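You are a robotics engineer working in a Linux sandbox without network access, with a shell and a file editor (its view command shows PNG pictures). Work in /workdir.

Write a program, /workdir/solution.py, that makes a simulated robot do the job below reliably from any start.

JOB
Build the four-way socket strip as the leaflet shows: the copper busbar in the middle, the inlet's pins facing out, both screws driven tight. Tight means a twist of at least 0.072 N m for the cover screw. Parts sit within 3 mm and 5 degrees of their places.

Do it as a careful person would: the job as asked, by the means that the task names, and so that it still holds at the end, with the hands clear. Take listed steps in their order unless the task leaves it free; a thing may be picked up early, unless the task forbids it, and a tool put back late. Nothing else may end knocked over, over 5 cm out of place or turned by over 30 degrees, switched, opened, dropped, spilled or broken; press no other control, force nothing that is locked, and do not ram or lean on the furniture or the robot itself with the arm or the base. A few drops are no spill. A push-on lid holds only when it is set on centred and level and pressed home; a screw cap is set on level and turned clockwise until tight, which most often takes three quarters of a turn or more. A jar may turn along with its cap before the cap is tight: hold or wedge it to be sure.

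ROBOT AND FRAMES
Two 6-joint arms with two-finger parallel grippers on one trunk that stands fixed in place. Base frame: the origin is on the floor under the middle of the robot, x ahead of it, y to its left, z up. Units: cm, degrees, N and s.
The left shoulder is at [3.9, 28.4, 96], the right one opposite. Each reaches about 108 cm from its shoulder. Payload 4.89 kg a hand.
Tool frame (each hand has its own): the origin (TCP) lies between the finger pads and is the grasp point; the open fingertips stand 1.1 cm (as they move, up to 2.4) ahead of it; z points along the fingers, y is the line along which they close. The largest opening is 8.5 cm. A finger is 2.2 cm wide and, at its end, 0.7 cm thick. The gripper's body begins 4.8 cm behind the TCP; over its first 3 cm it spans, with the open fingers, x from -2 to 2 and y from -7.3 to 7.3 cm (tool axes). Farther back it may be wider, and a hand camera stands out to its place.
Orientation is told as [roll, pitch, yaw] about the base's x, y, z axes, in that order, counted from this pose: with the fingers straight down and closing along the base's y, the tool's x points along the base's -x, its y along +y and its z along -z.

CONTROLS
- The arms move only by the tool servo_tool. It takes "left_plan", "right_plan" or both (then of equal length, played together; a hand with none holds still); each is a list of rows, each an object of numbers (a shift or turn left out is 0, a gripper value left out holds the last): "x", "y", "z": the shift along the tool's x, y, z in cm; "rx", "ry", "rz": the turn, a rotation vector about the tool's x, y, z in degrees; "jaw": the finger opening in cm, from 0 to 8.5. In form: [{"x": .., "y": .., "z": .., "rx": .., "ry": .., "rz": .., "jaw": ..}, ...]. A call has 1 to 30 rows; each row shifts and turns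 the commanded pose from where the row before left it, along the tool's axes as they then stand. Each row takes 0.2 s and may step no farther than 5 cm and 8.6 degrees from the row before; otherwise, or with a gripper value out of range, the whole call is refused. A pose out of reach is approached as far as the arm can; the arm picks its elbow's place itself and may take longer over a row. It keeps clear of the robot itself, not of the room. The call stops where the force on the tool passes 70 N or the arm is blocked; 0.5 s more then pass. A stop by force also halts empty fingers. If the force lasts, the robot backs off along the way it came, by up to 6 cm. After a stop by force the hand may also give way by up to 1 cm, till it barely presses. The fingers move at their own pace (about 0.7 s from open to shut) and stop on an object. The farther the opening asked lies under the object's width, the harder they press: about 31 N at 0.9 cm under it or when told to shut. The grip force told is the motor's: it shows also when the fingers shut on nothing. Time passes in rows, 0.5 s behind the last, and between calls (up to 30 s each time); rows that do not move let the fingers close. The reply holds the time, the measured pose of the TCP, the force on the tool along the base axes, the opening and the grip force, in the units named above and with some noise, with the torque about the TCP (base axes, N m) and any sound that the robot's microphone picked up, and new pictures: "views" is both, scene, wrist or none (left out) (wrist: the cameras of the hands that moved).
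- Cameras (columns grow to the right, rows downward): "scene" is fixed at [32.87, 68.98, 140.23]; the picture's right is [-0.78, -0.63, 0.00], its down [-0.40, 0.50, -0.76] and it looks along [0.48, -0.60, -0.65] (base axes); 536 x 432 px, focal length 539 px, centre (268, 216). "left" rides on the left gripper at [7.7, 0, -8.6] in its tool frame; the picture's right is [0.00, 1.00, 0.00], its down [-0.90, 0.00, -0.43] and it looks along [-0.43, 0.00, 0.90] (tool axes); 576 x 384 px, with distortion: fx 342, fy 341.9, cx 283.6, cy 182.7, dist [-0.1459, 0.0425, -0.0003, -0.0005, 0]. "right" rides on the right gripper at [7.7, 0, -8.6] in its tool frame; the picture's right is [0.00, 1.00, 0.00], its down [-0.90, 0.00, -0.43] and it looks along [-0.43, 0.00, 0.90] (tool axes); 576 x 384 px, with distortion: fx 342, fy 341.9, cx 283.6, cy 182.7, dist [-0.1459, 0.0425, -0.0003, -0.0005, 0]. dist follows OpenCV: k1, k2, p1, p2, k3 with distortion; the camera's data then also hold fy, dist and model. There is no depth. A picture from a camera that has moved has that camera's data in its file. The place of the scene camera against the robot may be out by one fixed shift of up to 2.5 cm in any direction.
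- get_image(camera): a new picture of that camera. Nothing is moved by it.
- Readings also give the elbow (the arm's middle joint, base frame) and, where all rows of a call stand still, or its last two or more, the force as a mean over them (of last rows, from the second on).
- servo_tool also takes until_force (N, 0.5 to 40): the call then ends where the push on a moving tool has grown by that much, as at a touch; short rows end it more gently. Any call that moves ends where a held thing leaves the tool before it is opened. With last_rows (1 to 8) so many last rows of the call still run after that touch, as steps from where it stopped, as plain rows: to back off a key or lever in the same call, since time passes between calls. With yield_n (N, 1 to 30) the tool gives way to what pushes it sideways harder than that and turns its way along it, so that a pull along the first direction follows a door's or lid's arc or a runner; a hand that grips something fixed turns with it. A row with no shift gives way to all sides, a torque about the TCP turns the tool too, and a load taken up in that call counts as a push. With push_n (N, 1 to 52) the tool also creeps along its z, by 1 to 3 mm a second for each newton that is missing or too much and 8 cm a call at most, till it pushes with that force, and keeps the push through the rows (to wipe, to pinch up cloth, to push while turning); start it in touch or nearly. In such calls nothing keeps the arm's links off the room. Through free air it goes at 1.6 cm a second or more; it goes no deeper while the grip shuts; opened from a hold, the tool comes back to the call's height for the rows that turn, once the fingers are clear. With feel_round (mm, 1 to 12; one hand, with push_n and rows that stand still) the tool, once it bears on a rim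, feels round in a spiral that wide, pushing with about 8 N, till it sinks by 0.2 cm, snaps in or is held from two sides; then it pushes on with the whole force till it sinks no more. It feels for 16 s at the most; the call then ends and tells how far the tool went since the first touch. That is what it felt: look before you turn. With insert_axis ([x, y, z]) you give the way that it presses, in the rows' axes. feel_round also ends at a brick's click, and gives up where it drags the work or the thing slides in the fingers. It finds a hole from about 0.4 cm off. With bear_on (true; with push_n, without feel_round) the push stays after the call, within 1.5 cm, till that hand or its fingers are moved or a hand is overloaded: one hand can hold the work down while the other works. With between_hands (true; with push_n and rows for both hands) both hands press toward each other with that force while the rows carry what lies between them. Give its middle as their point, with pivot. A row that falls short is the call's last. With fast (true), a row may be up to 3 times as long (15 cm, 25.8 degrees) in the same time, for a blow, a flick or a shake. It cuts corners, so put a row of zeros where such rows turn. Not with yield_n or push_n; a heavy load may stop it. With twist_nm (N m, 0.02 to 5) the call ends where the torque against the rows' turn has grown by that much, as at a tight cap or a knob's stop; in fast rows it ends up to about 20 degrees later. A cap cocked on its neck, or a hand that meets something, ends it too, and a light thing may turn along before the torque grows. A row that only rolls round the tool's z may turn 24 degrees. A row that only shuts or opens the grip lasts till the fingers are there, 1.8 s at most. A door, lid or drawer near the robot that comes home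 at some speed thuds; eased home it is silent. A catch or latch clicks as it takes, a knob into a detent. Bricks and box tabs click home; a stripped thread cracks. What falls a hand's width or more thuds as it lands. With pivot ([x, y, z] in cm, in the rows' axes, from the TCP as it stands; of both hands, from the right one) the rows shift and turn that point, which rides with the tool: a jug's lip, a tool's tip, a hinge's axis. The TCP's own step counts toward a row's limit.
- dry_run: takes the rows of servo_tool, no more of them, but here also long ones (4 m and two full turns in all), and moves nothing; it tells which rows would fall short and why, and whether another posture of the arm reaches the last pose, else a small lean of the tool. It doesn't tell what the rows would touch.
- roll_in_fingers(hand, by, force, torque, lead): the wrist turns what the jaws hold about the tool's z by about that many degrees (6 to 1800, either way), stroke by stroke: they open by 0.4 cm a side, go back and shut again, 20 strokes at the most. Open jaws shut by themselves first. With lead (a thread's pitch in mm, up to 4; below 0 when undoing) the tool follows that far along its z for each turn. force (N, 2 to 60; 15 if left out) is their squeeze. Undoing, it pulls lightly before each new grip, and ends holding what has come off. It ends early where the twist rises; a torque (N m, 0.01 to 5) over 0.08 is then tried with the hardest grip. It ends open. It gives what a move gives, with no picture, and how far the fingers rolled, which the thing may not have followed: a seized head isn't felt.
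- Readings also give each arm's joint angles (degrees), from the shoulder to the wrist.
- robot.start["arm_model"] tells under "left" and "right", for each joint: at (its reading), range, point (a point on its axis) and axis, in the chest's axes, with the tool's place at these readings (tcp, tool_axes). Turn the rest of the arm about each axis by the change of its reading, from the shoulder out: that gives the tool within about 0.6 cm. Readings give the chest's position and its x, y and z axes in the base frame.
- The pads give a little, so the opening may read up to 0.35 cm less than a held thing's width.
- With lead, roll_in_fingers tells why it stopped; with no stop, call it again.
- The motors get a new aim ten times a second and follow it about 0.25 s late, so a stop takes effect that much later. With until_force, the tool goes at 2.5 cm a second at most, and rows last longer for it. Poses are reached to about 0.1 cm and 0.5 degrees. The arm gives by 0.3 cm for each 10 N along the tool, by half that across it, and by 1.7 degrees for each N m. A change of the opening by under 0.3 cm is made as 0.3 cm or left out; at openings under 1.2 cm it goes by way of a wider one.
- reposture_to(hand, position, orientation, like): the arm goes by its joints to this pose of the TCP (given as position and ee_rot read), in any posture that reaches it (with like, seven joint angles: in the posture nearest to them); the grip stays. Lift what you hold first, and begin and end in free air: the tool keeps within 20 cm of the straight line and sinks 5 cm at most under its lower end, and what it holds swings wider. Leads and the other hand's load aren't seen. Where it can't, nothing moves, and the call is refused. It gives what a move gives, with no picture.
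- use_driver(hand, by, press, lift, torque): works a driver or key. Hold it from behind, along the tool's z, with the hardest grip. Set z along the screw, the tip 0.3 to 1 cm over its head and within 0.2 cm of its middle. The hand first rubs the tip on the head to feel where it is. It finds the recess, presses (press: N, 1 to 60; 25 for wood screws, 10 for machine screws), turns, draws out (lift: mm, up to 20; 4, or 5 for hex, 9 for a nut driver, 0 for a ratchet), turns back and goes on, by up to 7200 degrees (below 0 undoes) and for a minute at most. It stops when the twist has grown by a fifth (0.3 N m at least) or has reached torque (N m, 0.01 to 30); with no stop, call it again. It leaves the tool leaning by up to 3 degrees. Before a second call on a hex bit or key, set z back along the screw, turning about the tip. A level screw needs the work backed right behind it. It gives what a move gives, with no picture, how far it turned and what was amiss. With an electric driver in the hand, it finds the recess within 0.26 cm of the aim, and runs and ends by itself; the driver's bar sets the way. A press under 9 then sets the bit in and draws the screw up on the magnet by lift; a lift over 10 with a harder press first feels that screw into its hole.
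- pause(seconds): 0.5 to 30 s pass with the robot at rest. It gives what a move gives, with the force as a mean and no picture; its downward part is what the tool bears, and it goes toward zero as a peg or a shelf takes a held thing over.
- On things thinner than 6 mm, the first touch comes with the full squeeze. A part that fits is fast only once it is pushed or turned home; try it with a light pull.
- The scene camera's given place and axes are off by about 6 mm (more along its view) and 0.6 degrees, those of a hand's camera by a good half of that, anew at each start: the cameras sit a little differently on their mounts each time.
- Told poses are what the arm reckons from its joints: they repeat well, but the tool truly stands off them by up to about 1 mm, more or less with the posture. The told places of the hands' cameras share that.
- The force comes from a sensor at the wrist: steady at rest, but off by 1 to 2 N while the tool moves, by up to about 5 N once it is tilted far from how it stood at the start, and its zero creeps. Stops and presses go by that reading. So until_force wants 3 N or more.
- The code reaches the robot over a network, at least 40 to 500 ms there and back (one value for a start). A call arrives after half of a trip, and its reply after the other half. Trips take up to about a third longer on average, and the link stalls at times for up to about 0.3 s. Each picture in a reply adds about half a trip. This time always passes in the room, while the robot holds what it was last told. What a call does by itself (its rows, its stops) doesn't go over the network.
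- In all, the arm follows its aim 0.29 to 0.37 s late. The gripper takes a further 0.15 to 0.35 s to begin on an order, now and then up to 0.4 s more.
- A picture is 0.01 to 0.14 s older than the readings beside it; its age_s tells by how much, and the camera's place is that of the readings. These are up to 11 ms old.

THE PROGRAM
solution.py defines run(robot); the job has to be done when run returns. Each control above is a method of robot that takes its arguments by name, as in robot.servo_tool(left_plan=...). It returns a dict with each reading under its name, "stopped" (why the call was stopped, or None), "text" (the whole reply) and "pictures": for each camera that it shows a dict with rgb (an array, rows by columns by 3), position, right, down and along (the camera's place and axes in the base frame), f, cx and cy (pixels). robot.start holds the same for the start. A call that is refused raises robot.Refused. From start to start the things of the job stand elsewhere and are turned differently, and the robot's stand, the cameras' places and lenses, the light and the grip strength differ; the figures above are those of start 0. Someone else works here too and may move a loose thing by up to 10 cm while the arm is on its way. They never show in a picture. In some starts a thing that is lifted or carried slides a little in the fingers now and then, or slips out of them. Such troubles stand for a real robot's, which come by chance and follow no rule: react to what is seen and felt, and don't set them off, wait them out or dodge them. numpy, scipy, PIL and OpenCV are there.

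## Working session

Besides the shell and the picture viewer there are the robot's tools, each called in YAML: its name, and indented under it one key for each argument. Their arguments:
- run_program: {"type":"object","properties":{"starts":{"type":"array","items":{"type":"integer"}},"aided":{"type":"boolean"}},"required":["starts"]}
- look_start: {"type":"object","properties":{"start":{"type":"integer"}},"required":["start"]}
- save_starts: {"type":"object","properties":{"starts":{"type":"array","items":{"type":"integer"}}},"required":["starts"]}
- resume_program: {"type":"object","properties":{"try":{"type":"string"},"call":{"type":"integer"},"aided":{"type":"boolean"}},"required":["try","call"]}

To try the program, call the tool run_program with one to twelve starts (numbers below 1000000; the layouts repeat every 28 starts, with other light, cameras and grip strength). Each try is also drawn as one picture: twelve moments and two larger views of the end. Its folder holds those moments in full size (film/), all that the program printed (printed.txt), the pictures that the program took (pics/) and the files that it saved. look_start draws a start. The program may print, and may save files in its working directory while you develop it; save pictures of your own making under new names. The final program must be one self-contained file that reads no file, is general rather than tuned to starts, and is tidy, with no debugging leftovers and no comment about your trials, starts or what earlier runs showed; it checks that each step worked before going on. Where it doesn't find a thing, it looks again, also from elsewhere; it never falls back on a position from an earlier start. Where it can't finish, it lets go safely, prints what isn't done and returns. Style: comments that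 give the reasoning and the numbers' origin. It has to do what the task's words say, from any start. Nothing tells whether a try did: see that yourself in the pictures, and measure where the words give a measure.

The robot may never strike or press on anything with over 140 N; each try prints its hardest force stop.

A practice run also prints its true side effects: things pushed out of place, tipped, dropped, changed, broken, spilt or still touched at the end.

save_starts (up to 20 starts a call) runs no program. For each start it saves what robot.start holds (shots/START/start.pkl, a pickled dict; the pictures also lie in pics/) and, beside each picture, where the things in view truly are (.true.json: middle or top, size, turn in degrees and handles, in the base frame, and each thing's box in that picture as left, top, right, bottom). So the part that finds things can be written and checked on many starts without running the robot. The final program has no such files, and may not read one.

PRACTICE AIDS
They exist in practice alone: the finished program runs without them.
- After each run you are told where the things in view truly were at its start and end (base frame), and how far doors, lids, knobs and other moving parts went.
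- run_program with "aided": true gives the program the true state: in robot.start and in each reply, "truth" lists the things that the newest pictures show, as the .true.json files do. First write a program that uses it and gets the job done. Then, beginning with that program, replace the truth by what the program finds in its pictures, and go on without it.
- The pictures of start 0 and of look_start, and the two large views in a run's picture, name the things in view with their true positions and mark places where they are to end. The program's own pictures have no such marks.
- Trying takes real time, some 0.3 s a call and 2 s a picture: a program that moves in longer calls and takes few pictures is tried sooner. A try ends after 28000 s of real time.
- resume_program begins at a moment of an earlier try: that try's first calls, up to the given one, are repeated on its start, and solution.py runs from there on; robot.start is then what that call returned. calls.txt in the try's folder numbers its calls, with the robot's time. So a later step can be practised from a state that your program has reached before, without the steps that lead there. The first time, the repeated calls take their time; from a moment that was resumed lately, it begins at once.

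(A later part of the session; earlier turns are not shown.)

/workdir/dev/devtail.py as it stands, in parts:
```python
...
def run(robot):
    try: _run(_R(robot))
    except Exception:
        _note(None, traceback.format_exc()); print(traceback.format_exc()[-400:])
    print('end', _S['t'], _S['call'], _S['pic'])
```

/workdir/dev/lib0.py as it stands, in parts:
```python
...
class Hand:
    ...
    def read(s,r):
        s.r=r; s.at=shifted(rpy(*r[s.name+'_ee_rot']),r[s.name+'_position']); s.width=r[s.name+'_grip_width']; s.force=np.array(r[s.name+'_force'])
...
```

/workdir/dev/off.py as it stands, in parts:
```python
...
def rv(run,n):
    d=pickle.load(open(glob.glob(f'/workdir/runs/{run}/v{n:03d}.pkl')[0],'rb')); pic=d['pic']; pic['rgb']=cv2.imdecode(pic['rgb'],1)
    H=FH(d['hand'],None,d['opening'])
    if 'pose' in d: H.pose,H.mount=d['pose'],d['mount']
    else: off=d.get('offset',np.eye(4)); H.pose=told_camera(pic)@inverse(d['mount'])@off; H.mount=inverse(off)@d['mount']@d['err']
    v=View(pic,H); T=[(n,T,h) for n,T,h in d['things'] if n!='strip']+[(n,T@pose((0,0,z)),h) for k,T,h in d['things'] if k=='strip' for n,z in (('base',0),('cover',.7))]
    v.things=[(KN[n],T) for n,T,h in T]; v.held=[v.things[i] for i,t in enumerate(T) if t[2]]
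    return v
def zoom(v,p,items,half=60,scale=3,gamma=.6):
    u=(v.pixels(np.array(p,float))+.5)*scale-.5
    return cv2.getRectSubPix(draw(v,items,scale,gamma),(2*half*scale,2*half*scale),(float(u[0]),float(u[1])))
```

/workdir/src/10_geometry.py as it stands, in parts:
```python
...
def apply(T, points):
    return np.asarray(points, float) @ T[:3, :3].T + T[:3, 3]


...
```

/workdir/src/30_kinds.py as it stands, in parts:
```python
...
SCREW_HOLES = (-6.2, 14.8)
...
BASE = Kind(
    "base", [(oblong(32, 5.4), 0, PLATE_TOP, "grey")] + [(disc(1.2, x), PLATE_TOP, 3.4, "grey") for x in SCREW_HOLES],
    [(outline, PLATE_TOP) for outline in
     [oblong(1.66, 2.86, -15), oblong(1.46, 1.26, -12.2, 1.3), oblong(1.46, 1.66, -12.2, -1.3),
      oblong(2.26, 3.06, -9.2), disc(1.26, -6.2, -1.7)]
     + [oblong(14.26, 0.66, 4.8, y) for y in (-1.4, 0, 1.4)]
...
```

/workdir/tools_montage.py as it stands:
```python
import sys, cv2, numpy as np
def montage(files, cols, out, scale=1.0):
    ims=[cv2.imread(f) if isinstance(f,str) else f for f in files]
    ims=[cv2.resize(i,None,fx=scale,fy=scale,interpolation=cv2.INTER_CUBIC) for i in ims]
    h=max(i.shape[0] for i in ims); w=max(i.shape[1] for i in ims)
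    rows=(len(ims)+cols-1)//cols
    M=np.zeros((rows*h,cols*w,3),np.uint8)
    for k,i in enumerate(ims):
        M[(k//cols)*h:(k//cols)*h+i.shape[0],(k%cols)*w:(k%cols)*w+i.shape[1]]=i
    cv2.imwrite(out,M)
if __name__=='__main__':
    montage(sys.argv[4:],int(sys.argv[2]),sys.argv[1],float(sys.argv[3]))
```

```bash
cd /workdir; cut -c1-260 runs/023_start4/log.txt
```

```text
89s c30 p14 calibrated right 0.93 [7.51 0.01 -8.76 | -20.0 -19.7 88.5] [71.94 -17.64 74.00 | -0.0 -0.0 -91.3]
124s c43 p20 calibrated left 0.92 [7.78 0.24 -9.01 | -19.8 -20.1 88.4] [71.98 -17.73 74.00 | 0.0 0.0 -91.3]
124s c43 p20 missing []
124s c43 p20 === step 17
124s c43 p20 plan cover right tool[0.0, 0.0, 2.72] open 7.9 goal[72.0, -17.7, 77.4] yt[89.0, -0.0]
166s c46 p21 confirm cover 0.98 [-0.01 -0.06 -0.00 | 0.0 -0.0 0.0] 0.98 0.98
174s c50 p21 gripped cover 5.88 5.90 [-0.01 0.04 0.02 | 0.0 -0.2 -0.2]
186s c54 p22 held cover 0.93 [0.01 0.01 0.02 | 0.0 -0.0 -0.1]
186s c54 p22 confirm base 1.00 [-0.03 -0.01 0.00 | 0.0 -0.0 0.3] 1.00 1.00
201s c61 p22 settled [-0.03 0.04 -0.01 | -0.0 0.1 -0.0]
206s c62 p22 touch gap -0.02 [-0.00 -0.01 0.02 | -0.2 0.4 0.1] [-0.4, -0.3, 2.1]
226s c70 p25 inspect cover 0.96 [0.00 0.00 -0.05 | -0.1 -0.0 -0.0] True 0.96 0.96
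226s c70 p25 === step 18
226s c70 p25 plan screw None
226s c70 p25 move screw right tool[-2.23, 0.0, 2.38] open 2.9 goal[63.5, -19.9, 76.6] yt[-120.0, -0.0] False
233s c72 p26 confirm screw 0.58 [-0.01 0.17 -0.09 | 6.1 -0.0 -0.6] 0.58 0.57
241s c76 p26 gripped screw 0.87 0.85 [-0.01 -0.07 0.01 | -0.0 0.1 -0.3]
254s c80 p26 set down 0.04
258s c82 p26 plan screw right tool[-1.99, 0.0, 3.57] open 2.9 goal[72.1, -9.5, 80.7] yt[-91.0, -29.0]
262s c84 p27 confirm screw 0.50 [-0.00 -0.02 -0.02 | -0.6 0.0 0.1] 0.50 0.49
270s c88 p27 gripped screw 0.87 0.85 [0.00 -0.01 -0.00 | -0.2 -0.1 0.2]
277s c91 p28 held screw 0.49 [-0.15 0.01 -0.00 | 0.0 -0.0 2.6]
277s c91 p28 confirm base 0.98 [0.00 0.03 -0.00 | -0.0 -0.0 0.0] 0.98 0.98
282s c94 p29 held screw 0.57 [-0.00 0.03 -0.01 | 0.0 -0.0 1.0]
282s c94 p29 confirm base 0.95 [0.03 -0.01 -0.00 | -0.0 -0.0 0.0] 0.95 0.94
291s c98 p29 settled [0.02 0.01 0.02 | -0.1 0.2 -0.1]
296s c99 p29 touch gap -0.36 [0.22 0.09 0.29 | -0.0 -0.3 -0.0] [0.6, -0.1, 1.2]
318s c108 p33 confirm base 0.70 [-0.02 0.02 -0.00 | -0.0 -0.0 -0.0] 0.70 0.70
318s c108 p33 inspect screw 0.26 [0.42 -0.43 0.04 | -8.1 -13.1 -3.8] True 0.25 0.26
318s c108 p33 === step 19
318s c108 p33 plan screw None
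318s c108 p33 move screw right tool[-2.23, -0.0, 2.38] open 2.9 goal[63.5, -19.9, 76.6] yt[-120.0, 0.0] False
327s c110 p34 confirm screw 0.59 [0.01 0.16 0.08 | 5.1 -0.0 -0.5] 0.59 0.58
335s c114 p34 gripped screw 0.87 0.85 [-0.06 0.02 -0.04 | 0.2 0.1 -0.1]
348s c118 p34 set down -0.01
352s c120 p34 plan screw right tool[-1.99, 0.0, 3.57] open 2.9 goal[72.3, -30.6, 80.7] yt[-109.0, -29.0]
356s c122 p35 confirm screw 0.69 [-0.01 -0.08 -0.10 | -1.2 0.0 0.1] 0.69 0.59
364s c126 p35 gripped screw 0.87 0.85 [-0.01 0.01 0.01 | -0.2 0.2 0.2]
372s c129 p36 held screw 0.59 [-0.17 0.03 -0.00 | -0.0 -0.0 -2.9]
372s c129 p36 confirm base 0.92 [-0.01 -0.04 0.00 | 0.0 0.0 0.1] 0.92 0.92
377s c132 p37 held screw 0.64 [-0.35 -0.03 -0.00 | -0.0 -0.0 -0.1]
377s c132 p37 SETBACK the screw has slid in the fingers
391s c137 p37 set down -0.17
412s c145 p40 looked for screw 0.42 ('0.60', '[71.89 -37.97 74.20 | 65.7 64.8 -72.5]') []
412s c145 p40 plan screw right tool[-1.99, -0.0, 3.57] open 2.9 goal[70.5, -30.8, 80.7] yt[-55.0, -29.0]
424s c148 p41 confirm screw 0.59 [-0.01 0.01 -0.10 | 0.8 0.0 -0.1] 0.59 0.55
432s c152 p41 gripped screw 0.87 0.85 [-0.05 -0.02 -0.01 | -0.0 0.1 0.1]
440s c155 p42 held screw 0.90 [-0.15 0.01 -0.01 | -0.0 -0.0 -1.2]
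440s c155 p42 confirm base 0.96 [-0.03 0.02 -0.00 | -0.0 0.0 -0.1] 0.96 0.96
445s c158 p43 held screw 0.84 [-0.05 -0.02 -0.01 | -0.0 -0.0 -2.4]
445s c158 p43 confirm base 0.92 [0.02 -0.01 0.00 | -0.0 -0.0 -0.0] 0.92 0.92
456s c163 p43 settled [0.03 -0.02 -0.01 | -0.0 0.1 0.1]
460s c164 p43 touch gap 0.18 [-0.05 -0.03 -0.18 | -0.2 -0.4 -0.5] [1.1, 0.2, 0.7]
484s c173 p47 confirm base 0.40 [0.02 -0.03 0.00 | 0.0 -0.0 0.1] 0.40 0.39
484s c173 p47 inspect screw 0.41 [-0.13 0.40 0.04 | 14.1 -1.3 6.1] True 0.38 0.41
484s c173 p47 === step 20
484s c173 p47 plan screwdriver right tool[0.0, 0.0, 12.98] open 4.2 goal[91.2, -55.7, 92.8] yt[-179.0, -0.0]
494s c176 p48 confirm screwdriver's block 0.46 [-0.17 -0.23 0.00 | -0.0 -0.0 -0.3] 0.40 0.46
502s c180 p48 gripped screwdriver 2.25 2.22 [0.01 -0.01 -0.04 | -0.2 0.0 -0.2]
515s c184 p49 held screwdriver 0.61 [-0.05 0.02 -0.00 | 0.0 0.0 0.0]
515s c184 p49 confirm base 0.82 [0.02 -0.09 0.00 | -0.0 -0.0 0.0] 0.82 0.78
515s c184 p49 screw 0.52 [-6.22 -0.00 3.84 | 0.0 0.0 -0.0]
594s c192 p50    >> turned: 794.0
594s c192 p50 drove [0.09 -0.01 0.52 | -0.4 0.4 134.6] None {'stopped': None, 'time_s': 593.6, 'turned': 794.0}
648s c193 p50    >> turned: 912.0
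648s c193 p50 drove [0.07 -0.08 0.61 | -0.6 0.6 114.4] None {'stopped': None, 'time_s': 647.5, 'turned': 912.0}
692s c194 p50    >> turned: 552.0
692s c194 p50    >> stopped: the twist has grown
692s c194 p50 drove [0.01 0.02 1.37 | 0.3 0.6 -56.1] the twist has grown {'stopped': 'the twist has grown', 'time_s': 691.5, 'turned': 552.0}
695s c196 p51 === step 21
699s c198 p52 held screwdriver 0.55 [0.00 -0.00 -0.00 | -0.0 0.0 0.0]
699s c198 p52 confirm base 0.95 [0.03 -0.17 -0.00 | -0.0 -0.0 0.4] 0.95 0.95
699s c198 p52 screw 0.20 [14.79 -0.00 3.21 | -0.0 -0.0 36.0]
778s c206 p53    >> turned: 756.0
778s c206 p53    >> stopped: it turns freely and follows no thread
778s c206 p53 drove [-0.64 -0.18 0.98 | -0.3 0.5 128.4] it turns freely and follows no thread {'stopped': 'it turns freely and follows no thread', 'time_s': 778.4, 'turned': 756.0}
782s c208 p54 === step 22
788s c210 p55 held screwdriver 0.49 [0.00 -0.00 -0.00 | 0.0 0.0 0.0]
788s c210 p55 confirm screwdriver's block 0.53 [0.12 0.15 0.00 | 0.0 -0.0 0.3] 0.44 0.53
793s c213 p56 held screwdriver 0.49 [-0.01 -0.00 -0.00 | 0.0 0.0 0.0]
793s c213 p56 confirm screwdriver's block 0.48 [-0.04 0.00 0.00 | 0.0 -0.0 0.4] 0.48 0.47
804s c218 p56 settled [0.01 -0.06 -0.06 | -0.2 -0.1 0.1]
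821s c221 p56 touch gap -0.01 [-0.05 -0.04 0.01 | -0.2 0.2 0.1] [0.5, 0.4, 1.4]
845s c229 p59 confirm screwdriver's block 0.40 [0.03 0.08 0.00 | 0.0 -0.0 -0.2] 0.40 0.38
845s c229 p59 inspect screwdriver 0.32 [0.08 0.08 -0.10 | 0.4 0.6 -0.5] True 0.31 0.32
```

```bash
cd /workdir && cut -c1-220 runs/023_start9/log.txt | head -120
```

```text
81s c30 p14 calibrated right 0.90 [8.34 0.07 -9.16 | -19.7 -20.3 88.3] [74.60 -8.13 74.00 | -0.0 -0.0 -92.2]
112s c43 p20 calibrated left 0.92 [7.17 -0.40 -7.68 | -20.4 -20.0 88.3] [74.67 -8.16 74.00 | 0.0 0.0 -92.0]
112s c43 p20 missing ['screw', 'screw']
198s c66 p31 looked for screw 0.30 True ['screw']
222s c73 p34 looked for screw 0.30 True ['screw']
280s c96 p45 looked for screw 0.30 ('0.54', '[81.09 -14.35 74.20 | 48.2 74.1 -53.2]') []
280s c96 p45 === step 17
280s c96 p45 plan cover None
280s c96 p45 move cover left tool[-8.76, 0.76, 4.61] open 8.4 goal[68.5, 42.8, 78.6] yt[-30.0, -15.0] False
298s c99 p46 confirm cover 0.24 [0.13 0.10 -0.00 | -0.0 -0.0 0.6] 0.23 0.24
313s c105 p49 looked for cover 0.42 True ['cover']
383s c128 p60 looked for cover 0.30 ('0.89', '[87.31 -7.03 74.00 | 0.0 -0.0 -89.9]') []
383s c128 p60 plan cover None
383s c128 p60 move cover left tool[-8.98, -0.57, 4.68] open 8.4 goal[68.0, 42.4, 78.7] yt[-30.0, -25.0] False
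408s c131 p61 confirm cover 0.95 [0.02 0.04 -0.00 | -0.0 0.0 0.1] 0.95 0.95
417s c135 p61 gripped cover 1.76 5.90 [0.41 -0.02 0.71 | -0.5 0.5 -1.0]
418s c136 p61    >> stopped in row 4 (left hand): the held thing left the tool; the commanded pose is now the measured one
418s c136 p61 SETBACK stopped in row 4 (left hand): the held thing left the tool; the commanded pose is now the measured one
442s c145 p64 looked for cover 0.42 ('0.74', '[89.02 -6.88 74.00 | 0.0 0.0 -90.2]') []
442s c145 p64 plan cover None
442s c145 p64 move cover left tool[-9.49, 0.0, 4.2] open 7.9 goal[79.3, 44.2, 78.2] yt[-60.0, -35.0] False
458s c147 p65 confirm cover 0.91 [0.06 -0.07 -0.00 | -0.0 0.0 -0.2] 0.91 0.90
466s c151 p65 gripped cover 5.88 5.90 [0.05 -0.02 -0.02 | 0.2 0.3 0.1]
481s c156 p65 set down -0.04
486s c158 p65 plan cover left tool[0.0, 0.0, 3.92] open 7.9 goal[74.7, -8.1, 78.6] yt[-92.0, 0.0]
490s c160 p66 confirm cover 0.93 [-0.11 0.10 -0.00 | -0.0 0.0 0.2] 0.93 0.93
498s c164 p66 gripped cover 5.88 5.90 [-0.05 -0.05 -0.01 | -0.1 0.2 0.1]
505s c167 p67 held cover 0.93 [-0.05 0.00 0.01 | 0.0 0.0 -0.0]
505s c167 p67 confirm base 0.94 [-0.02 0.03 0.00 | 0.0 -0.0 0.2] 0.94 0.94
518s c174 p67 settled [0.03 0.02 -0.04 | 0.2 -0.2 0.2]
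524s c175 p67 touch gap -0.02 [-0.01 -0.02 0.02 | -0.1 -0.2 -0.1] [-0.8, -0.2, 0.6]
550s c184 p70 inspect cover 0.93 [0.00 0.00 -0.06 | 0.2 -0.0 0.0] True 0.93 0.93
550s c184 p70 === step 18
550s c184 p70 plan screw None
550s c184 p70 SETBACK no hand can take the screw where it lies
576s c192 p73 looked for screw 0.42 True ['screw']
635s c215 p84 looked for screw 0.30 ('0.61', '[81.44 -18.35 74.20 | 71.7 60.7 -79.1]') []
635s c215 p84 plan screw None
635s c215 p84 move screw right tool[-2.54, -0.02, 2.49] open 3.4 goal[66.6, -16.0, 77.0] yt[60.0, -15.0] False
647s c218 p85 confirm screw 0.65 [0.01 0.13 0.12 | 0.4 0.0 -0.0] 0.54 0.65
654s c222 p85 gripped screw 0.00 0.85 [0.06 0.06 0.28 | -0.2 0.2 0.2]
656s c223 p85    >> stopped in row 4 (right hand): the held thing left the tool; the commanded pose is now the measured one
656s c223 p85 SETBACK stopped in row 4 (right hand): the held thing left the tool; the commanded pose is now the measured one
676s c231 p88 looked for screw 0.42 ('0.59', '[81.61 -18.31 74.20 | 70.3 61.6 -77.6]') []
676s c231 p88 plan screw None
676s c231 p88 move screw right tool[-2.23, 0.0, 2.38] open 3.4 goal[66.5, -15.9, 76.6] yt[60.0, -0.0] False
684s c233 p89 confirm screw 0.53 [0.00 -0.05 0.02 | -2.3 -0.0 0.2] 0.53 0.51
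691s c237 p89 gripped screw 0.96 0.85 [0.02 0.06 0.01 | -0.1 0.2 -0.2]
701s c241 p89 set down 0.01
705s c243 p89 plan screw right tool[-1.99, 0.0, 3.57] open 2.9 goal[75.0, 0.1, 80.7] yt[-92.0, -29.0]
713s c245 p90 confirm screw 0.52 [-0.02 -0.33 -0.21 | -12.8 0.0 1.3] 0.34 0.52
713s c245 p90 plan screw None
713s c245 p90 move screw right tool[-2.23, 0.0, 2.38] open 2.9 goal[66.5, -15.9, 76.6] yt[-120.0, -0.0] False
717s c247 p91 confirm screw 0.65 [0.01 0.09 0.08 | 5.6 0.0 -0.6] 0.65 0.65
724s c251 p91 gripped screw 0.88 0.85 [-0.01 -0.01 0.02 | -0.1 0.3 0.3]
734s c255 p91 set down -0.03
738s c257 p91 plan screw right tool[-1.99, 0.0, 3.57] open 2.9 goal[75.0, 0.1, 80.7] yt[-92.0, -29.0]
742s c259 p92 confirm screw 0.69 [-0.01 -0.11 -0.08 | -1.1 -0.0 0.1] 0.57 0.69
749s c263 p92 gripped screw 0.88 0.85 [-0.03 0.02 0.02 | 0.0 -0.2 -0.0]
756s c266 p93 held screw 0.49 [0.02 0.01 -0.00 | 0.0 -0.0 0.1]
756s c266 p93 confirm base 0.96 [0.03 0.03 -0.00 | -0.0 -0.0 0.0] 0.96 0.96
760s c269 p94 held screw 0.77 [0.32 0.01 -0.01 | 0.0 -0.0 0.6]
760s c269 p94 SETBACK the screw has slid in the fingers
780s c275 p94 set down -0.01
800s c283 p97 looked for screw 0.42 ('0.55', '[68.13 -2.16 74.20 | -118.3 5.3 130.5]') []
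800s c283 p97 plan screw right tool[-1.99, -0.0, 3.57] open 1.8 goal[76.0, -3.6, 80.7] yt[124.0, -29.0]
813s c286 p98 confirm screw 0.62 [-0.01 -0.00 -0.06 | -1.7 0.0 0.2] 0.58 0.62
820s c290 p98 gripped screw 0.88 0.85 [0.01 0.00 0.06 | -0.0 0.2 -0.4]
827s c293 p99 held screw 0.76 [0.11 0.02 -0.00 | 0.0 -0.0 1.7]
827s c293 p99 confirm base 0.84 [-0.00 -0.03 -0.00 | 0.0 -0.0 -0.1] 0.84 0.84
831s c296 p100 held screw 0.64 [-0.01 0.02 -0.00 | 0.0 -0.0 1.0]
831s c296 p100 confirm base 0.71 [-0.03 0.02 0.00 | -0.0 -0.0 0.1] 0.71 0.71
841s c301 p100 settled [-0.10 -0.00 0.01 | 0.2 0.1 -0.3]
844s c302 p100 touch gap 0.58 [-0.35 -0.05 -0.47 | -0.2 -0.0 -0.1] [-0.5, -0.1, 0.6]
856s c304 p101    >> the right tool went since the first touch: [-0.03, 0.19, -0.89]
856s c304 p101    >> stopped in row 3 (right hand): the held thing left the tool; the commanded pose is now the measured one
856s c304 p101 SETBACK stopped in row 3 (right hand): the held thing left the tool; the commanded pose is now the measured one
874s c312 p104 looked for screw 0.42 ('0.51', '[67.81 5.21 74.20 | 33.8 79.4 -37.3]') []
874s c312 p104 plan screw None
874s c312 p104 move screw right tool[-2.54, 0.0, 2.47] open 1.8 goal[66.5, -2.9, 77.0] yt[60.0, 15.0] False
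886s c315 p105 confirm screw 0.53 [-0.00 -0.03 -0.01 | -0.7 -0.0 0.1] 0.53 0.52
894s c319 p105 gripped screw 0.00 0.85 [-0.12 0.05 0.36 | -0.2 0.2 0.1]
895s c320 p105    >> stopped in row 3 (right hand): the held thing left the tool; the commanded pose is now the measured one
895s c320 p105 SETBACK stopped in row 3 (right hand): the held thing left the tool; the commanded pose is now the measured one
912s c328 p108 looked for screw 0.42 ('0.51', '[67.74 5.17 74.20 | 30.9 80.2 -34.1]') []
912s c328 p108 plan screw None
912s c328 p108 move screw right tool[-2.22, 0.0, 2.45] open 2.9 goal[66.5, -2.9, 76.6] yt[60.0, -0.0] False
925s c331 p109 confirm screw 0.60 [0.00 0.03 0.04 | -0.0 -0.0 0.0] 0.60 0.58
932s c335 p109 gripped screw 0.92 0.85 [0.04 0.08 -0.04 | -0.1 -0.0 -0.2]
944s c339 p109 set down -0.00
948s c341 p109 plan screw right tool[-1.99, 0.0, 3.57] open 2.9 goal[75.0, 0.1, 80.7] yt[-92.0, -29.0]
956s c343 p110 confirm screw 0.71 [0.00 0.02 0.01 | 1.9 0.0 -0.2] 0.71 0.72
963s c347 p110 gripped screw 0.88 0.85 [0.02 -0.06 0.00 | -0.2 -0.1 0.2]
970s c350 p111 held screw 0.65 [-0.02 0.02 0.01 | 0.0 0.0 0.9]
970s c350 p111 confirm base 0.97 [0.05 -0.04 -0.00 | -0.0 -0.0 -0.0] 0.97 0.97
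975s c353 p112 held screw 0.66 [-0.02 0.01 0.00 | 0.0 0.0 0.1]
975s c353 p112 confirm base 0.95 [-0.00 -0.00 -0.00 | -0.0 -0.0 0.0] 0.95 0.95
982s c357 p112 settled [0.01 -0.00 0.02 | 0.2 0.2 0.1]
988s c358 p112 touch gap -0.33 [0.18 0.04 0.28 | -0.2 -0.3 -0.1] [0.3, -2.0, 0.7]
1008s c367 p116 confirm base 0.85 [-0.04 -0.01 -0.00 | 0.0 -0.0 0.1] 0.85 0.85
1008s c367 p116 inspect screw 0.37 [0.11 0.07 0.13 | 5.3 -1.7 1.9] True 0.37 0.37
1008s c367 p116 === step 19
1008s c367 p116 plan screw None
1008s c367 p116 move screw right tool[-2.44, -0.15, 2.25] open 6.8 goal[65.6, -15.6, 76.8] yt[-150.0, -15.0] False
1019s c370 p117 confirm screw 0.56 [0.01 0.05 0.06 | 3.5 -0.0 -0.3] 0.56 0.52
1026s c374 p117 gripped screw 0.00 0.85 [0.15 -0.05 0.40 | 0.2 -0.0 0.1]
1028s c375 p117    >> stopped in row 4 (right hand): the held thing left the tool; the commanded pose is now the measured one
1028s c375 p117 SETBACK stopped in row 4 (right hand): the held thing left the tool; the commanded pose is now the measured one
1049s c383 p120 looked for screw 0.42 ('0.56', '[80.34 -14.97 74.20 | 30.9 80.2 -34.1]') []
1049s c383 p120 plan screw None
1049s c383 p120 move screw right tool[-2.45, -0.11, 2.22] open 6.8 goal[65.5, -16.5, 76.8] yt[-150.0, -15.0] False
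1059s c385 p121 confirm screw 0.65 [-0.00 -0.09 -0.02 | -3.2 -0.0 0.3] 0.65 0.65
1067s c389 p121 gripped screw 0.00 0.85 [0.18 0.07 0.43 | 0.4 0.2 -0.2]
1068s c390 p121    >> stopped in row 4 (right hand): the held thing left the tool; the commanded pose is now the measured one
1068s c390 p121 SETBACK stopped in row 4 (right hand): the held thing left the tool; the commanded pose is now the measured one
1090s c398 p124 looked for screw 0.42 ('0.53', '[79.89 -15.39 74.20 | 19.8 82.7 -21.8]') []
1090s c398 p124 plan screw None
1090s c398 p124 move screw right tool[-2.46, -0.0, 2.05] open 2.9 goal[65.4, -16.3, 76.8] yt[-150.0, -15.0] False
1101s c401 p125 confirm screw 0.50 [0.00 -0.03 0.01 | -0.6 -0.0 0.1] 0.50 0.42
1108s c405 p125 gripped screw 0.00 0.85 [0.10 -0.06 0.37 | 0.3 0.3 0.0]
```

```bash
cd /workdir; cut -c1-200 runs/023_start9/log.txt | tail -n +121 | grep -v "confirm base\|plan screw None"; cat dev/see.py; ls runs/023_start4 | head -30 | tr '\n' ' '
```

```text
1109s c406 p125    >> stopped in row 4 (right hand): the held thing left the tool; the commanded pose is now the measured one
1109s c406 p125 SETBACK stopped in row 4 (right hand): the held thing left the tool; the commanded pose is now the measured one
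1131s c414 p128 looked for screw 0.42 ('0.55', '[80.02 -15.23 74.20 | 21.8 82.3 -24.1]') []
1131s c414 p128 move screw right tool[-2.45, -0.06, 2.19] open 6.8 goal[65.4, -16.5, 76.8] yt[-150.0, -15.0] False
1141s c416 p129 confirm screw 0.55 [0.01 0.06 0.10 | 1.9 0.0 -0.2] 0.50 0.55
1149s c420 p129 gripped screw 0.00 0.85 [0.13 -0.06 0.40 | 0.1 0.1 -0.3]
1150s c421 p129    >> stopped in row 3 (right hand): the held thing left the tool; the commanded pose is now the measured one
1150s c421 p129 SETBACK stopped in row 3 (right hand): the held thing left the tool; the commanded pose is now the measured one
1172s c429 p132 looked for screw 0.42 ('0.49', '[80.11 -15.27 74.20 | 20.5 82.6 -22.7]') []
1172s c429 p132 move screw right tool[-2.45, -0.06, 2.19] open 6.8 goal[65.4, -16.5, 76.8] yt[-150.0, -15.0] False
1182s c431 p133 confirm screw 0.57 [-0.00 -0.02 -0.02 | -0.2 -0.0 0.0] 0.57 0.57
1190s c435 p133 gripped screw 0.00 0.85 [0.15 -0.01 0.41 | 0.2 0.1 0.0]
1191s c436 p133    >> stopped in row 4 (right hand): the held thing left the tool; the commanded pose is now the measured one
1191s c436 p133 SETBACK stopped in row 4 (right hand): the held thing left the tool; the commanded pose is now the measured one
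1213s c444 p136 looked for screw 0.42 ('0.61', '[80.07 -15.28 74.20 | 21.0 82.5 -23.1]') []
1213s c444 p136 move screw right tool[-2.45, -0.06, 2.19] open 6.8 goal[65.4, -16.5, 76.8] yt[-150.0, -15.0] False
1223s c446 p137 confirm screw 0.54 [-0.00 -0.03 -0.00 | -1.9 -0.0 0.2] 0.54 0.54
1231s c450 p137 gripped screw 0.00 0.85 [0.11 -0.11 0.37 | -0.0 0.1 -0.1]
1232s c451 p137    >> stopped in row 3 (right hand): the held thing left the tool; the commanded pose is now the measured one
1232s c451 p137 SETBACK stopped in row 3 (right hand): the held thing left the tool; the commanded pose is now the measured one
1254s c459 p140 looked for screw 0.42 ('0.54', '[80.03 -15.35 74.20 | 16.9 83.1 -18.6]') []
1254s c459 p140 move screw right tool[-2.6, 0.0, 1.83] open 2.2 goal[65.6, -16.2, 77.0] yt[30.0, 35.0] False
1259s c461 p141 confirm screw 0.52 [0.00 -0.03 0.01 | -0.6 0.0 0.1] 0.47 0.52
1266s c465 p141 gripped screw 0.84 0.85 [0.01 -0.02 -0.02 | 0.0 0.3 0.1]
1280s c469 p141 set down 0.03
1284s c471 p141 plan screw right tool[-1.99, 0.0, 3.57] open 2.9 goal[75.3, -21.3, 80.7] yt[-128.0, -29.0]
1291s c473 p142 confirm screw 0.64 [-0.01 0.14 -0.06 | 3.1 0.0 -0.3] 0.48 0.64
1298s c477 p142 gripped screw 0.88 0.85 [-0.03 -0.04 0.04 | -0.3 -0.2 0.2]
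1305s c480 p143 held screw 0.54 [-0.04 0.01 0.00 | 0.0 -0.0 0.0]
1310s c483 p144 held screw 0.55 [-0.02 0.01 -0.00 | 0.0 -0.0 0.5]
1320s c488 p144 settled [-0.02 -0.03 0.00 | 0.2 0.4 -0.0]
1325s c489 p144 touch gap -0.34 [0.18 -0.01 0.28 | -0.1 0.2 -0.2] [0.4, -1.7, 1.2]
1346s c498 p148 inspect screw 0.34 [-0.07 0.13 -0.01 | 5.2 1.9 -2.9] True 0.34 0.21
1346s c498 p148 === step 20
1346s c498 p148 plan screwdriver right tool[-0.0, 0.0, 12.98] open 4.2 goal[95.0, -45.1, 92.8] yt[-53.0, 0.0]
1355s c501 p149 confirm screwdriver's block 0.48 [0.09 0.01 0.00 | -0.0 -0.0 0.3] 0.46 0.48
1362s c505 p149 gripped screwdriver 2.24 2.22 [-0.02 0.07 -0.04 | 0.3 0.1 0.1]
1370s c508 p150 held screwdriver 0.46 [-0.04 0.01 -0.00 | 0.0 0.0 0.0]
1370s c508 p150 screw 0.54 [-6.22 -0.01 2.89 | 0.0 -0.0 -0.0]
1438s c516 p151    >> turned: 541.0
1438s c516 p151 drove [0.01 0.04 0.38 | 0.0 -0.0 137.6] None {'stopped': None, 'time_s': 1437.7, 'turned': 541.0}
1483s c517 p151    >> turned: 728.0
1483s c517 p151 drove [0.06 -0.12 0.56 | -0.6 0.1 122.0] None {'stopped': None, 'time_s': 1483.4, 'turned': 728.0}
1539s c518 p151    >> turned: 911.0
1539s c518 p151 drove [0.08 -0.04 0.84 | -0.6 0.2 102.5] None {'stopped': None, 'time_s': 1538.7, 'turned': 911.0}
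1541s c520 p152 === step 21
1546s c522 p153 held screwdriver 0.46 [0.00 0.00 -0.00 | 0.0 0.0 0.0]
1546s c522 p153 screw 0.79 [14.81 -0.00 2.58 | -0.0 0.0 -36.0]
1612s c529 p154    >> turned: 631.0
1612s c529 p154 drove [0.06 0.13 0.42 | 0.0 -0.0 137.6] None {'stopped': None, 'time_s': 1611.5, 'turned': 631.0}
1657s c530 p154    >> turned: 730.0
1657s c530 p154 drove [0.22 0.04 0.55 | -0.8 0.3 121.6] None {'stopped': None, 'time_s': 1657.2, 'turned': 730.0}
1707s c531 p154    >> turned: 735.0
1707s c531 p154 drove [0.32 -0.04 0.88 | -0.4 0.7 135.1] None {'stopped': None, 'time_s': 1706.9, 'turned': 735.0}
1709s c533 p155 === step 22
1715s c535 p156 held screwdriver 0.43 [0.01 -0.00 -0.00 | 0.0 0.0 0.0]
1715s c535 p156 confirm screwdriver's block 0.57 [-0.07 -0.03 0.00 | 0.0 -0.0 1.2] 0.57 0.57
1720s c538 p157 held screwdriver 0.45 [0.02 0.01 -0.00 | 0.0 -0.0 0.0]
1720s c538 p157 confirm screwdriver's block 0.57 [-0.00 0.03 0.00 | 0.0 -0.0 -0.4] 0.57 0.57
1729s c543 p157 settled [0.02 0.01 -0.01 | 0.1 -0.1 -0.1]
1734s c544 p157 touch gap 4.18 [0.05 0.04 -4.18 | 0.1 -0.2 -0.1] [-0.2, -0.1, -0.4]
1742s c545 p157    >> the right tool went since the first touch: [0.2, -0.15, -4.2]
1742s c545 p157    >> stopped in row 3 (right hand): it sank and bears again, or is held from two sides; the commanded pose is now the measured one
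1744s c546 p157 felt -0.02 [-0.15 -0.08 0.02 | -0.4 0.3 -0.1] [0.5, -0.6, -0.2]
1768s c554 p160 confirm screwdriver's block 0.44 [-0.07 -0.08 0.00 | 0.0 0.0 -1.1] 0.44 0.43
1768s c554 p160 inspect screwdriver 0.37 [0.41 0.17 0.31 | -0.0 -1.7 -0.8] True 0.37 0.37
exec(open('/workdir/dev/off.py').read())
# usage: see.py half scale name run:n ...   (crop round the thing of that name nearest to the picture's middle; name '-' = whole picture; 'x,y,z' = point; prefix ! = no overlay)
half,scale,name=int(sys.argv[1]),int(sys.argv[2]),sys.argv[3]; ims=[]; bare=name[0]=='!'; name=name.lstrip('!')
for a in sys.argv[4:]:
    r,n=a.split(':'); v=rv(r,int(n)); items=[] if bare else v.things
    if name=='-': im=draw(v,items,scale)
    else:
        p=eval(name) if ',' in name else min((apply(T,k.middle) for k,T in v.things if k.name.startswith(name)),key=lambda p:length(v.pixels(p)-(288,192)))
        im=zoom(v,p,items,half,scale,.6)
    cv2.putText(im,a[4:],(3,14),0,.45,(255,255,0),1); ims.append(im)
W=max(1,min(len(ims),1500//ims[0].shape[1]))
while len(ims)%W: ims.append(ims[0]*0)
cv2.imwrite('/workdir/tmp/a.png',np.vstack([np.hstack(ims[i:i+W]) for i in range(0,len(ims),W)]))
calls.txt film film.png log.txt pics printed.txt solution.py state17.pkl state18.pkl state19.pkl state20.pkl state21.pkl state22.pkl v001.pkl v002.pkl v003.pkl v004.pkl v005.pkl v006.pkl v007.pkl v008.pkl v009.pkl v010.pkl v011.pkl v012.pkl v013.pkl v014.pkl v015.pkl v016.pkl v017.pkl 
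```

View /workdir/runs/023_start4/film.png

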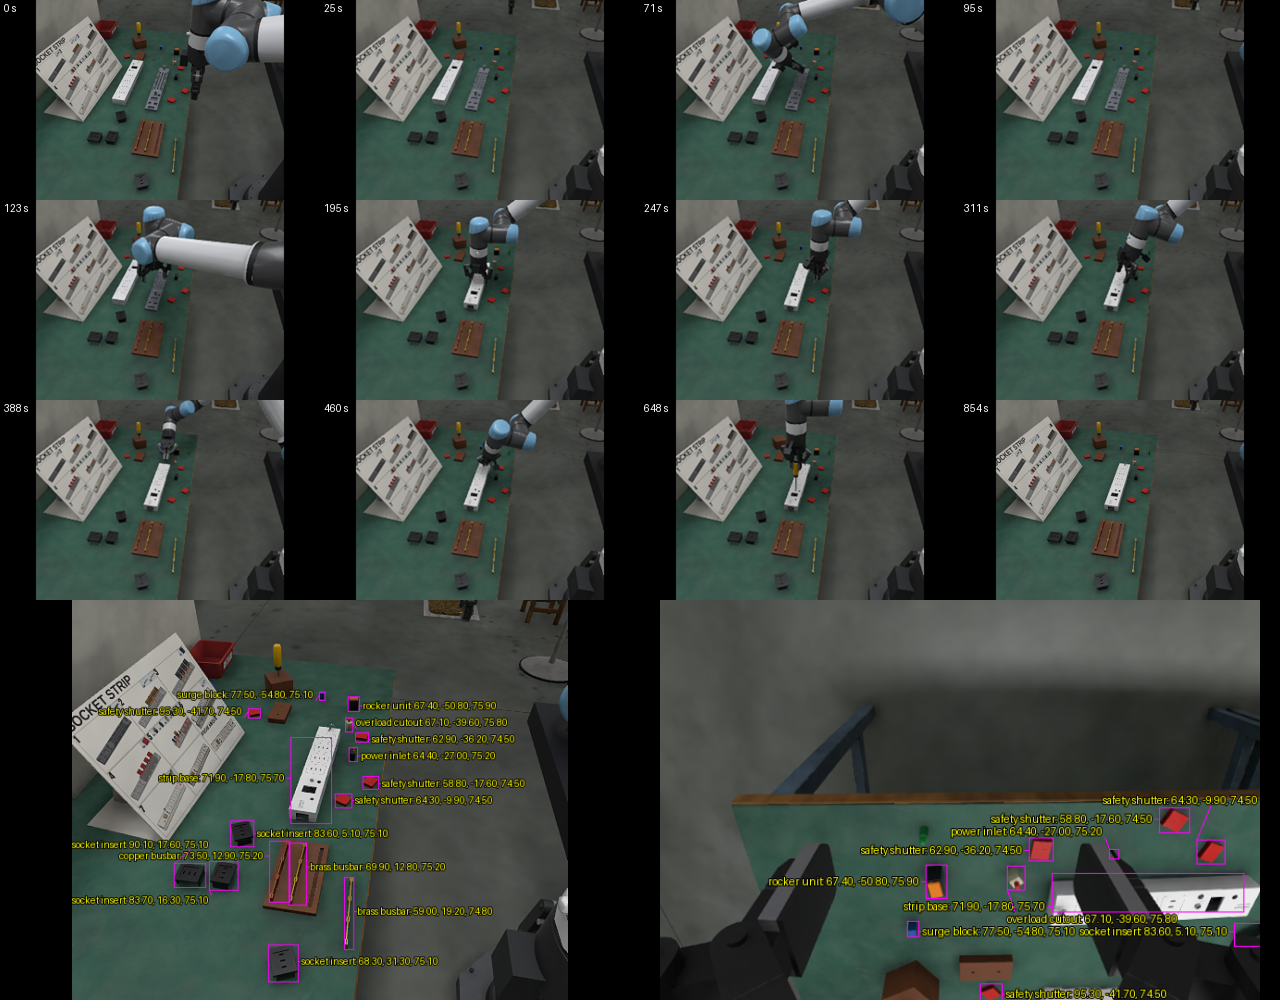

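```bash
cd /workdir && export OMP_NUM_THREADS=1 OPENBLAS_NUM_THREADS=1 && cat > dev/sh.py <<'EOF'
exec(open('/workdir/dev/off.py').read())
# usage: sh.py half scale run n:k ...  crop round screw hole k (0/1) of the base; prefix + = overlay
half,scale=int(sys.argv[1]),int(sys.argv[2]); run=sys.argv[3]; ims=[]
for a in sys.argv[4:]:
    if '_' in a: run=a; continue
    ov=a[0]=='+'; n,k=map(int,a.lstrip('+').split(':')); v=rv(run,n)
    B=[T for kk,T in v.things if kk is BASE][0]
    im=zoom(v,apply(B,(SCREW_HOLES[k],0,4.6)),v.things if ov else [],half,scale,.9)
    cv2.putText(im,run[4:]+' '+a,(3,14),0,.45,(255,0,0),1); ims.append(im)
W=max(1,min(len(ims),1500//ims[0].shape[1]))
while len(ims)%W: ims.append(ims[0]*0)
cv2.imwrite('/workdir/tmp/a.png',np.vstack([np.hstack(ims[i:i+W]) for i in range(0,len(ims),W)]))
EOF
python3 dev/sh.py 60 2 023_start4 29:0 30:0 31:0 32:0 33:0 49:0 50:0 51:0 43:1 44:1 45:1 46:1 47:1 52:1 53:1 54:1 023_start9 112:0 113:0 114:0 115:0 116:0 150:0 151:0 152:0 144:1 145:1 146:1 153:1 154:1 155:1
```

```text
(no output)
```

View /workdir/tmp/a.png

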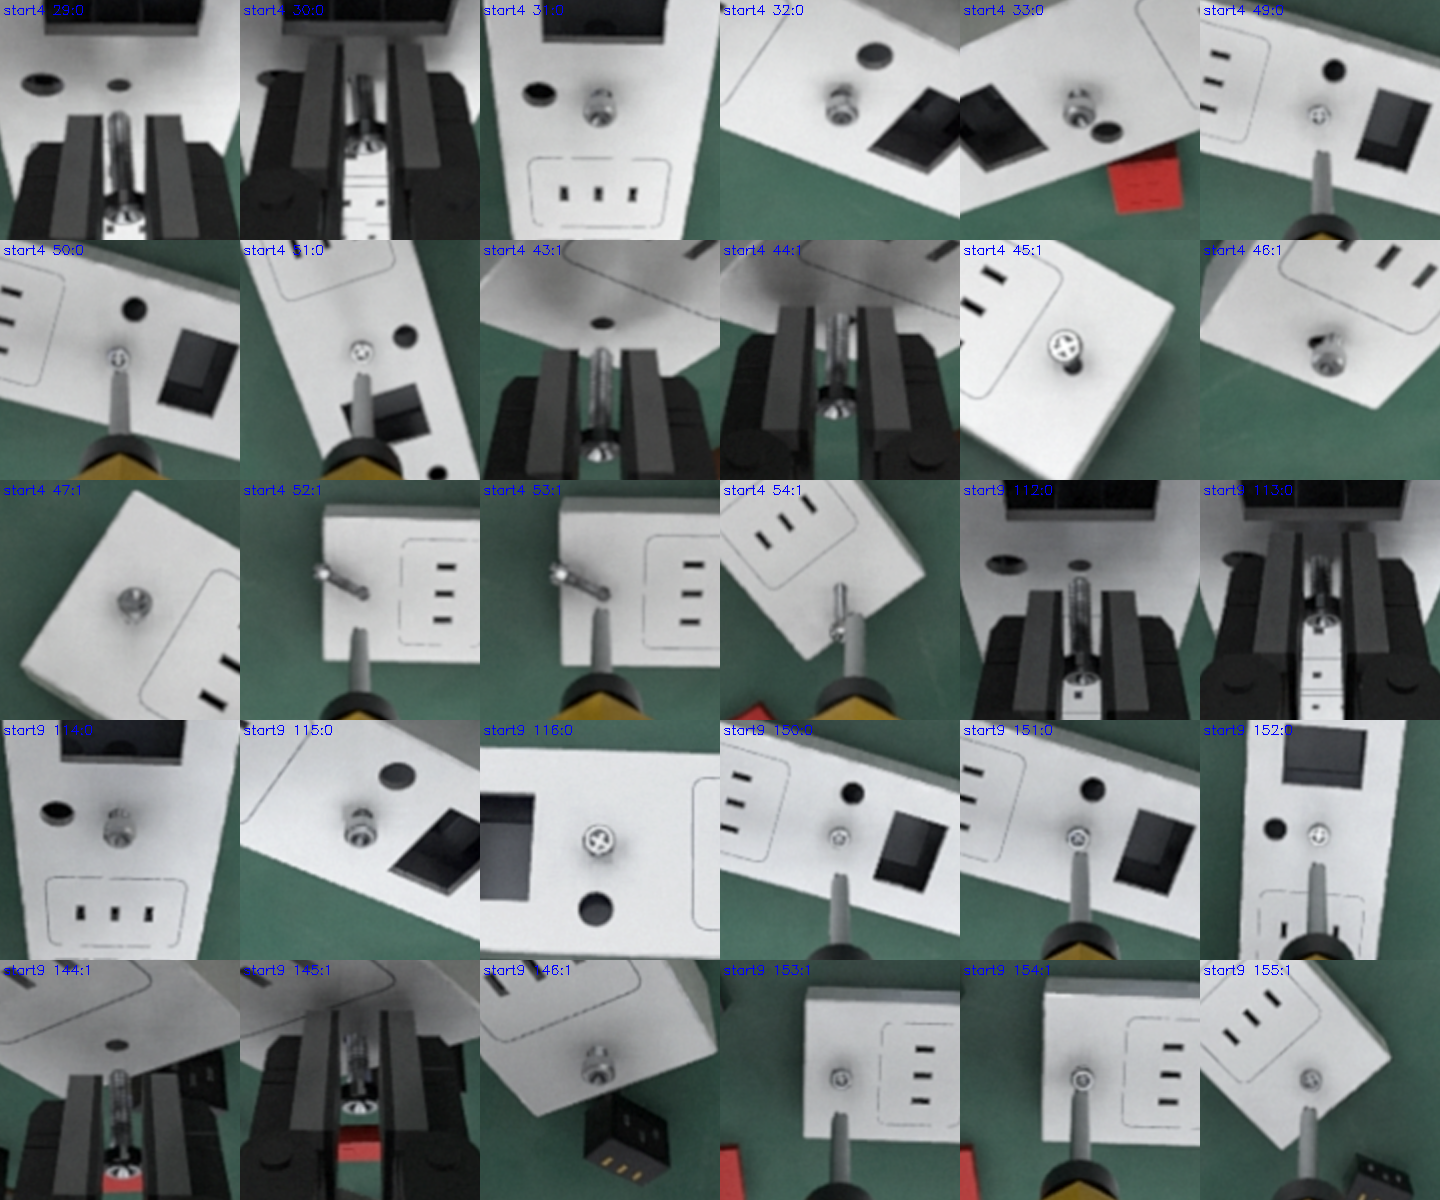

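```bash
cd /workdir && export OMP_NUM_THREADS=1 OPENBLAS_NUM_THREADS=1 && python3 dev/see.py 120 1 - 023_start9:46 023_start9:47 023_start9:48 023_start9:49 && cp tmp/a.png tmp/b.png && python3 dev/see.py 120 2 screwdriver 023_start4:48 023_start4:57 023_start4:58 023_start4:59 023_start9:158 023_start9:160
```

```text
(no output)
```

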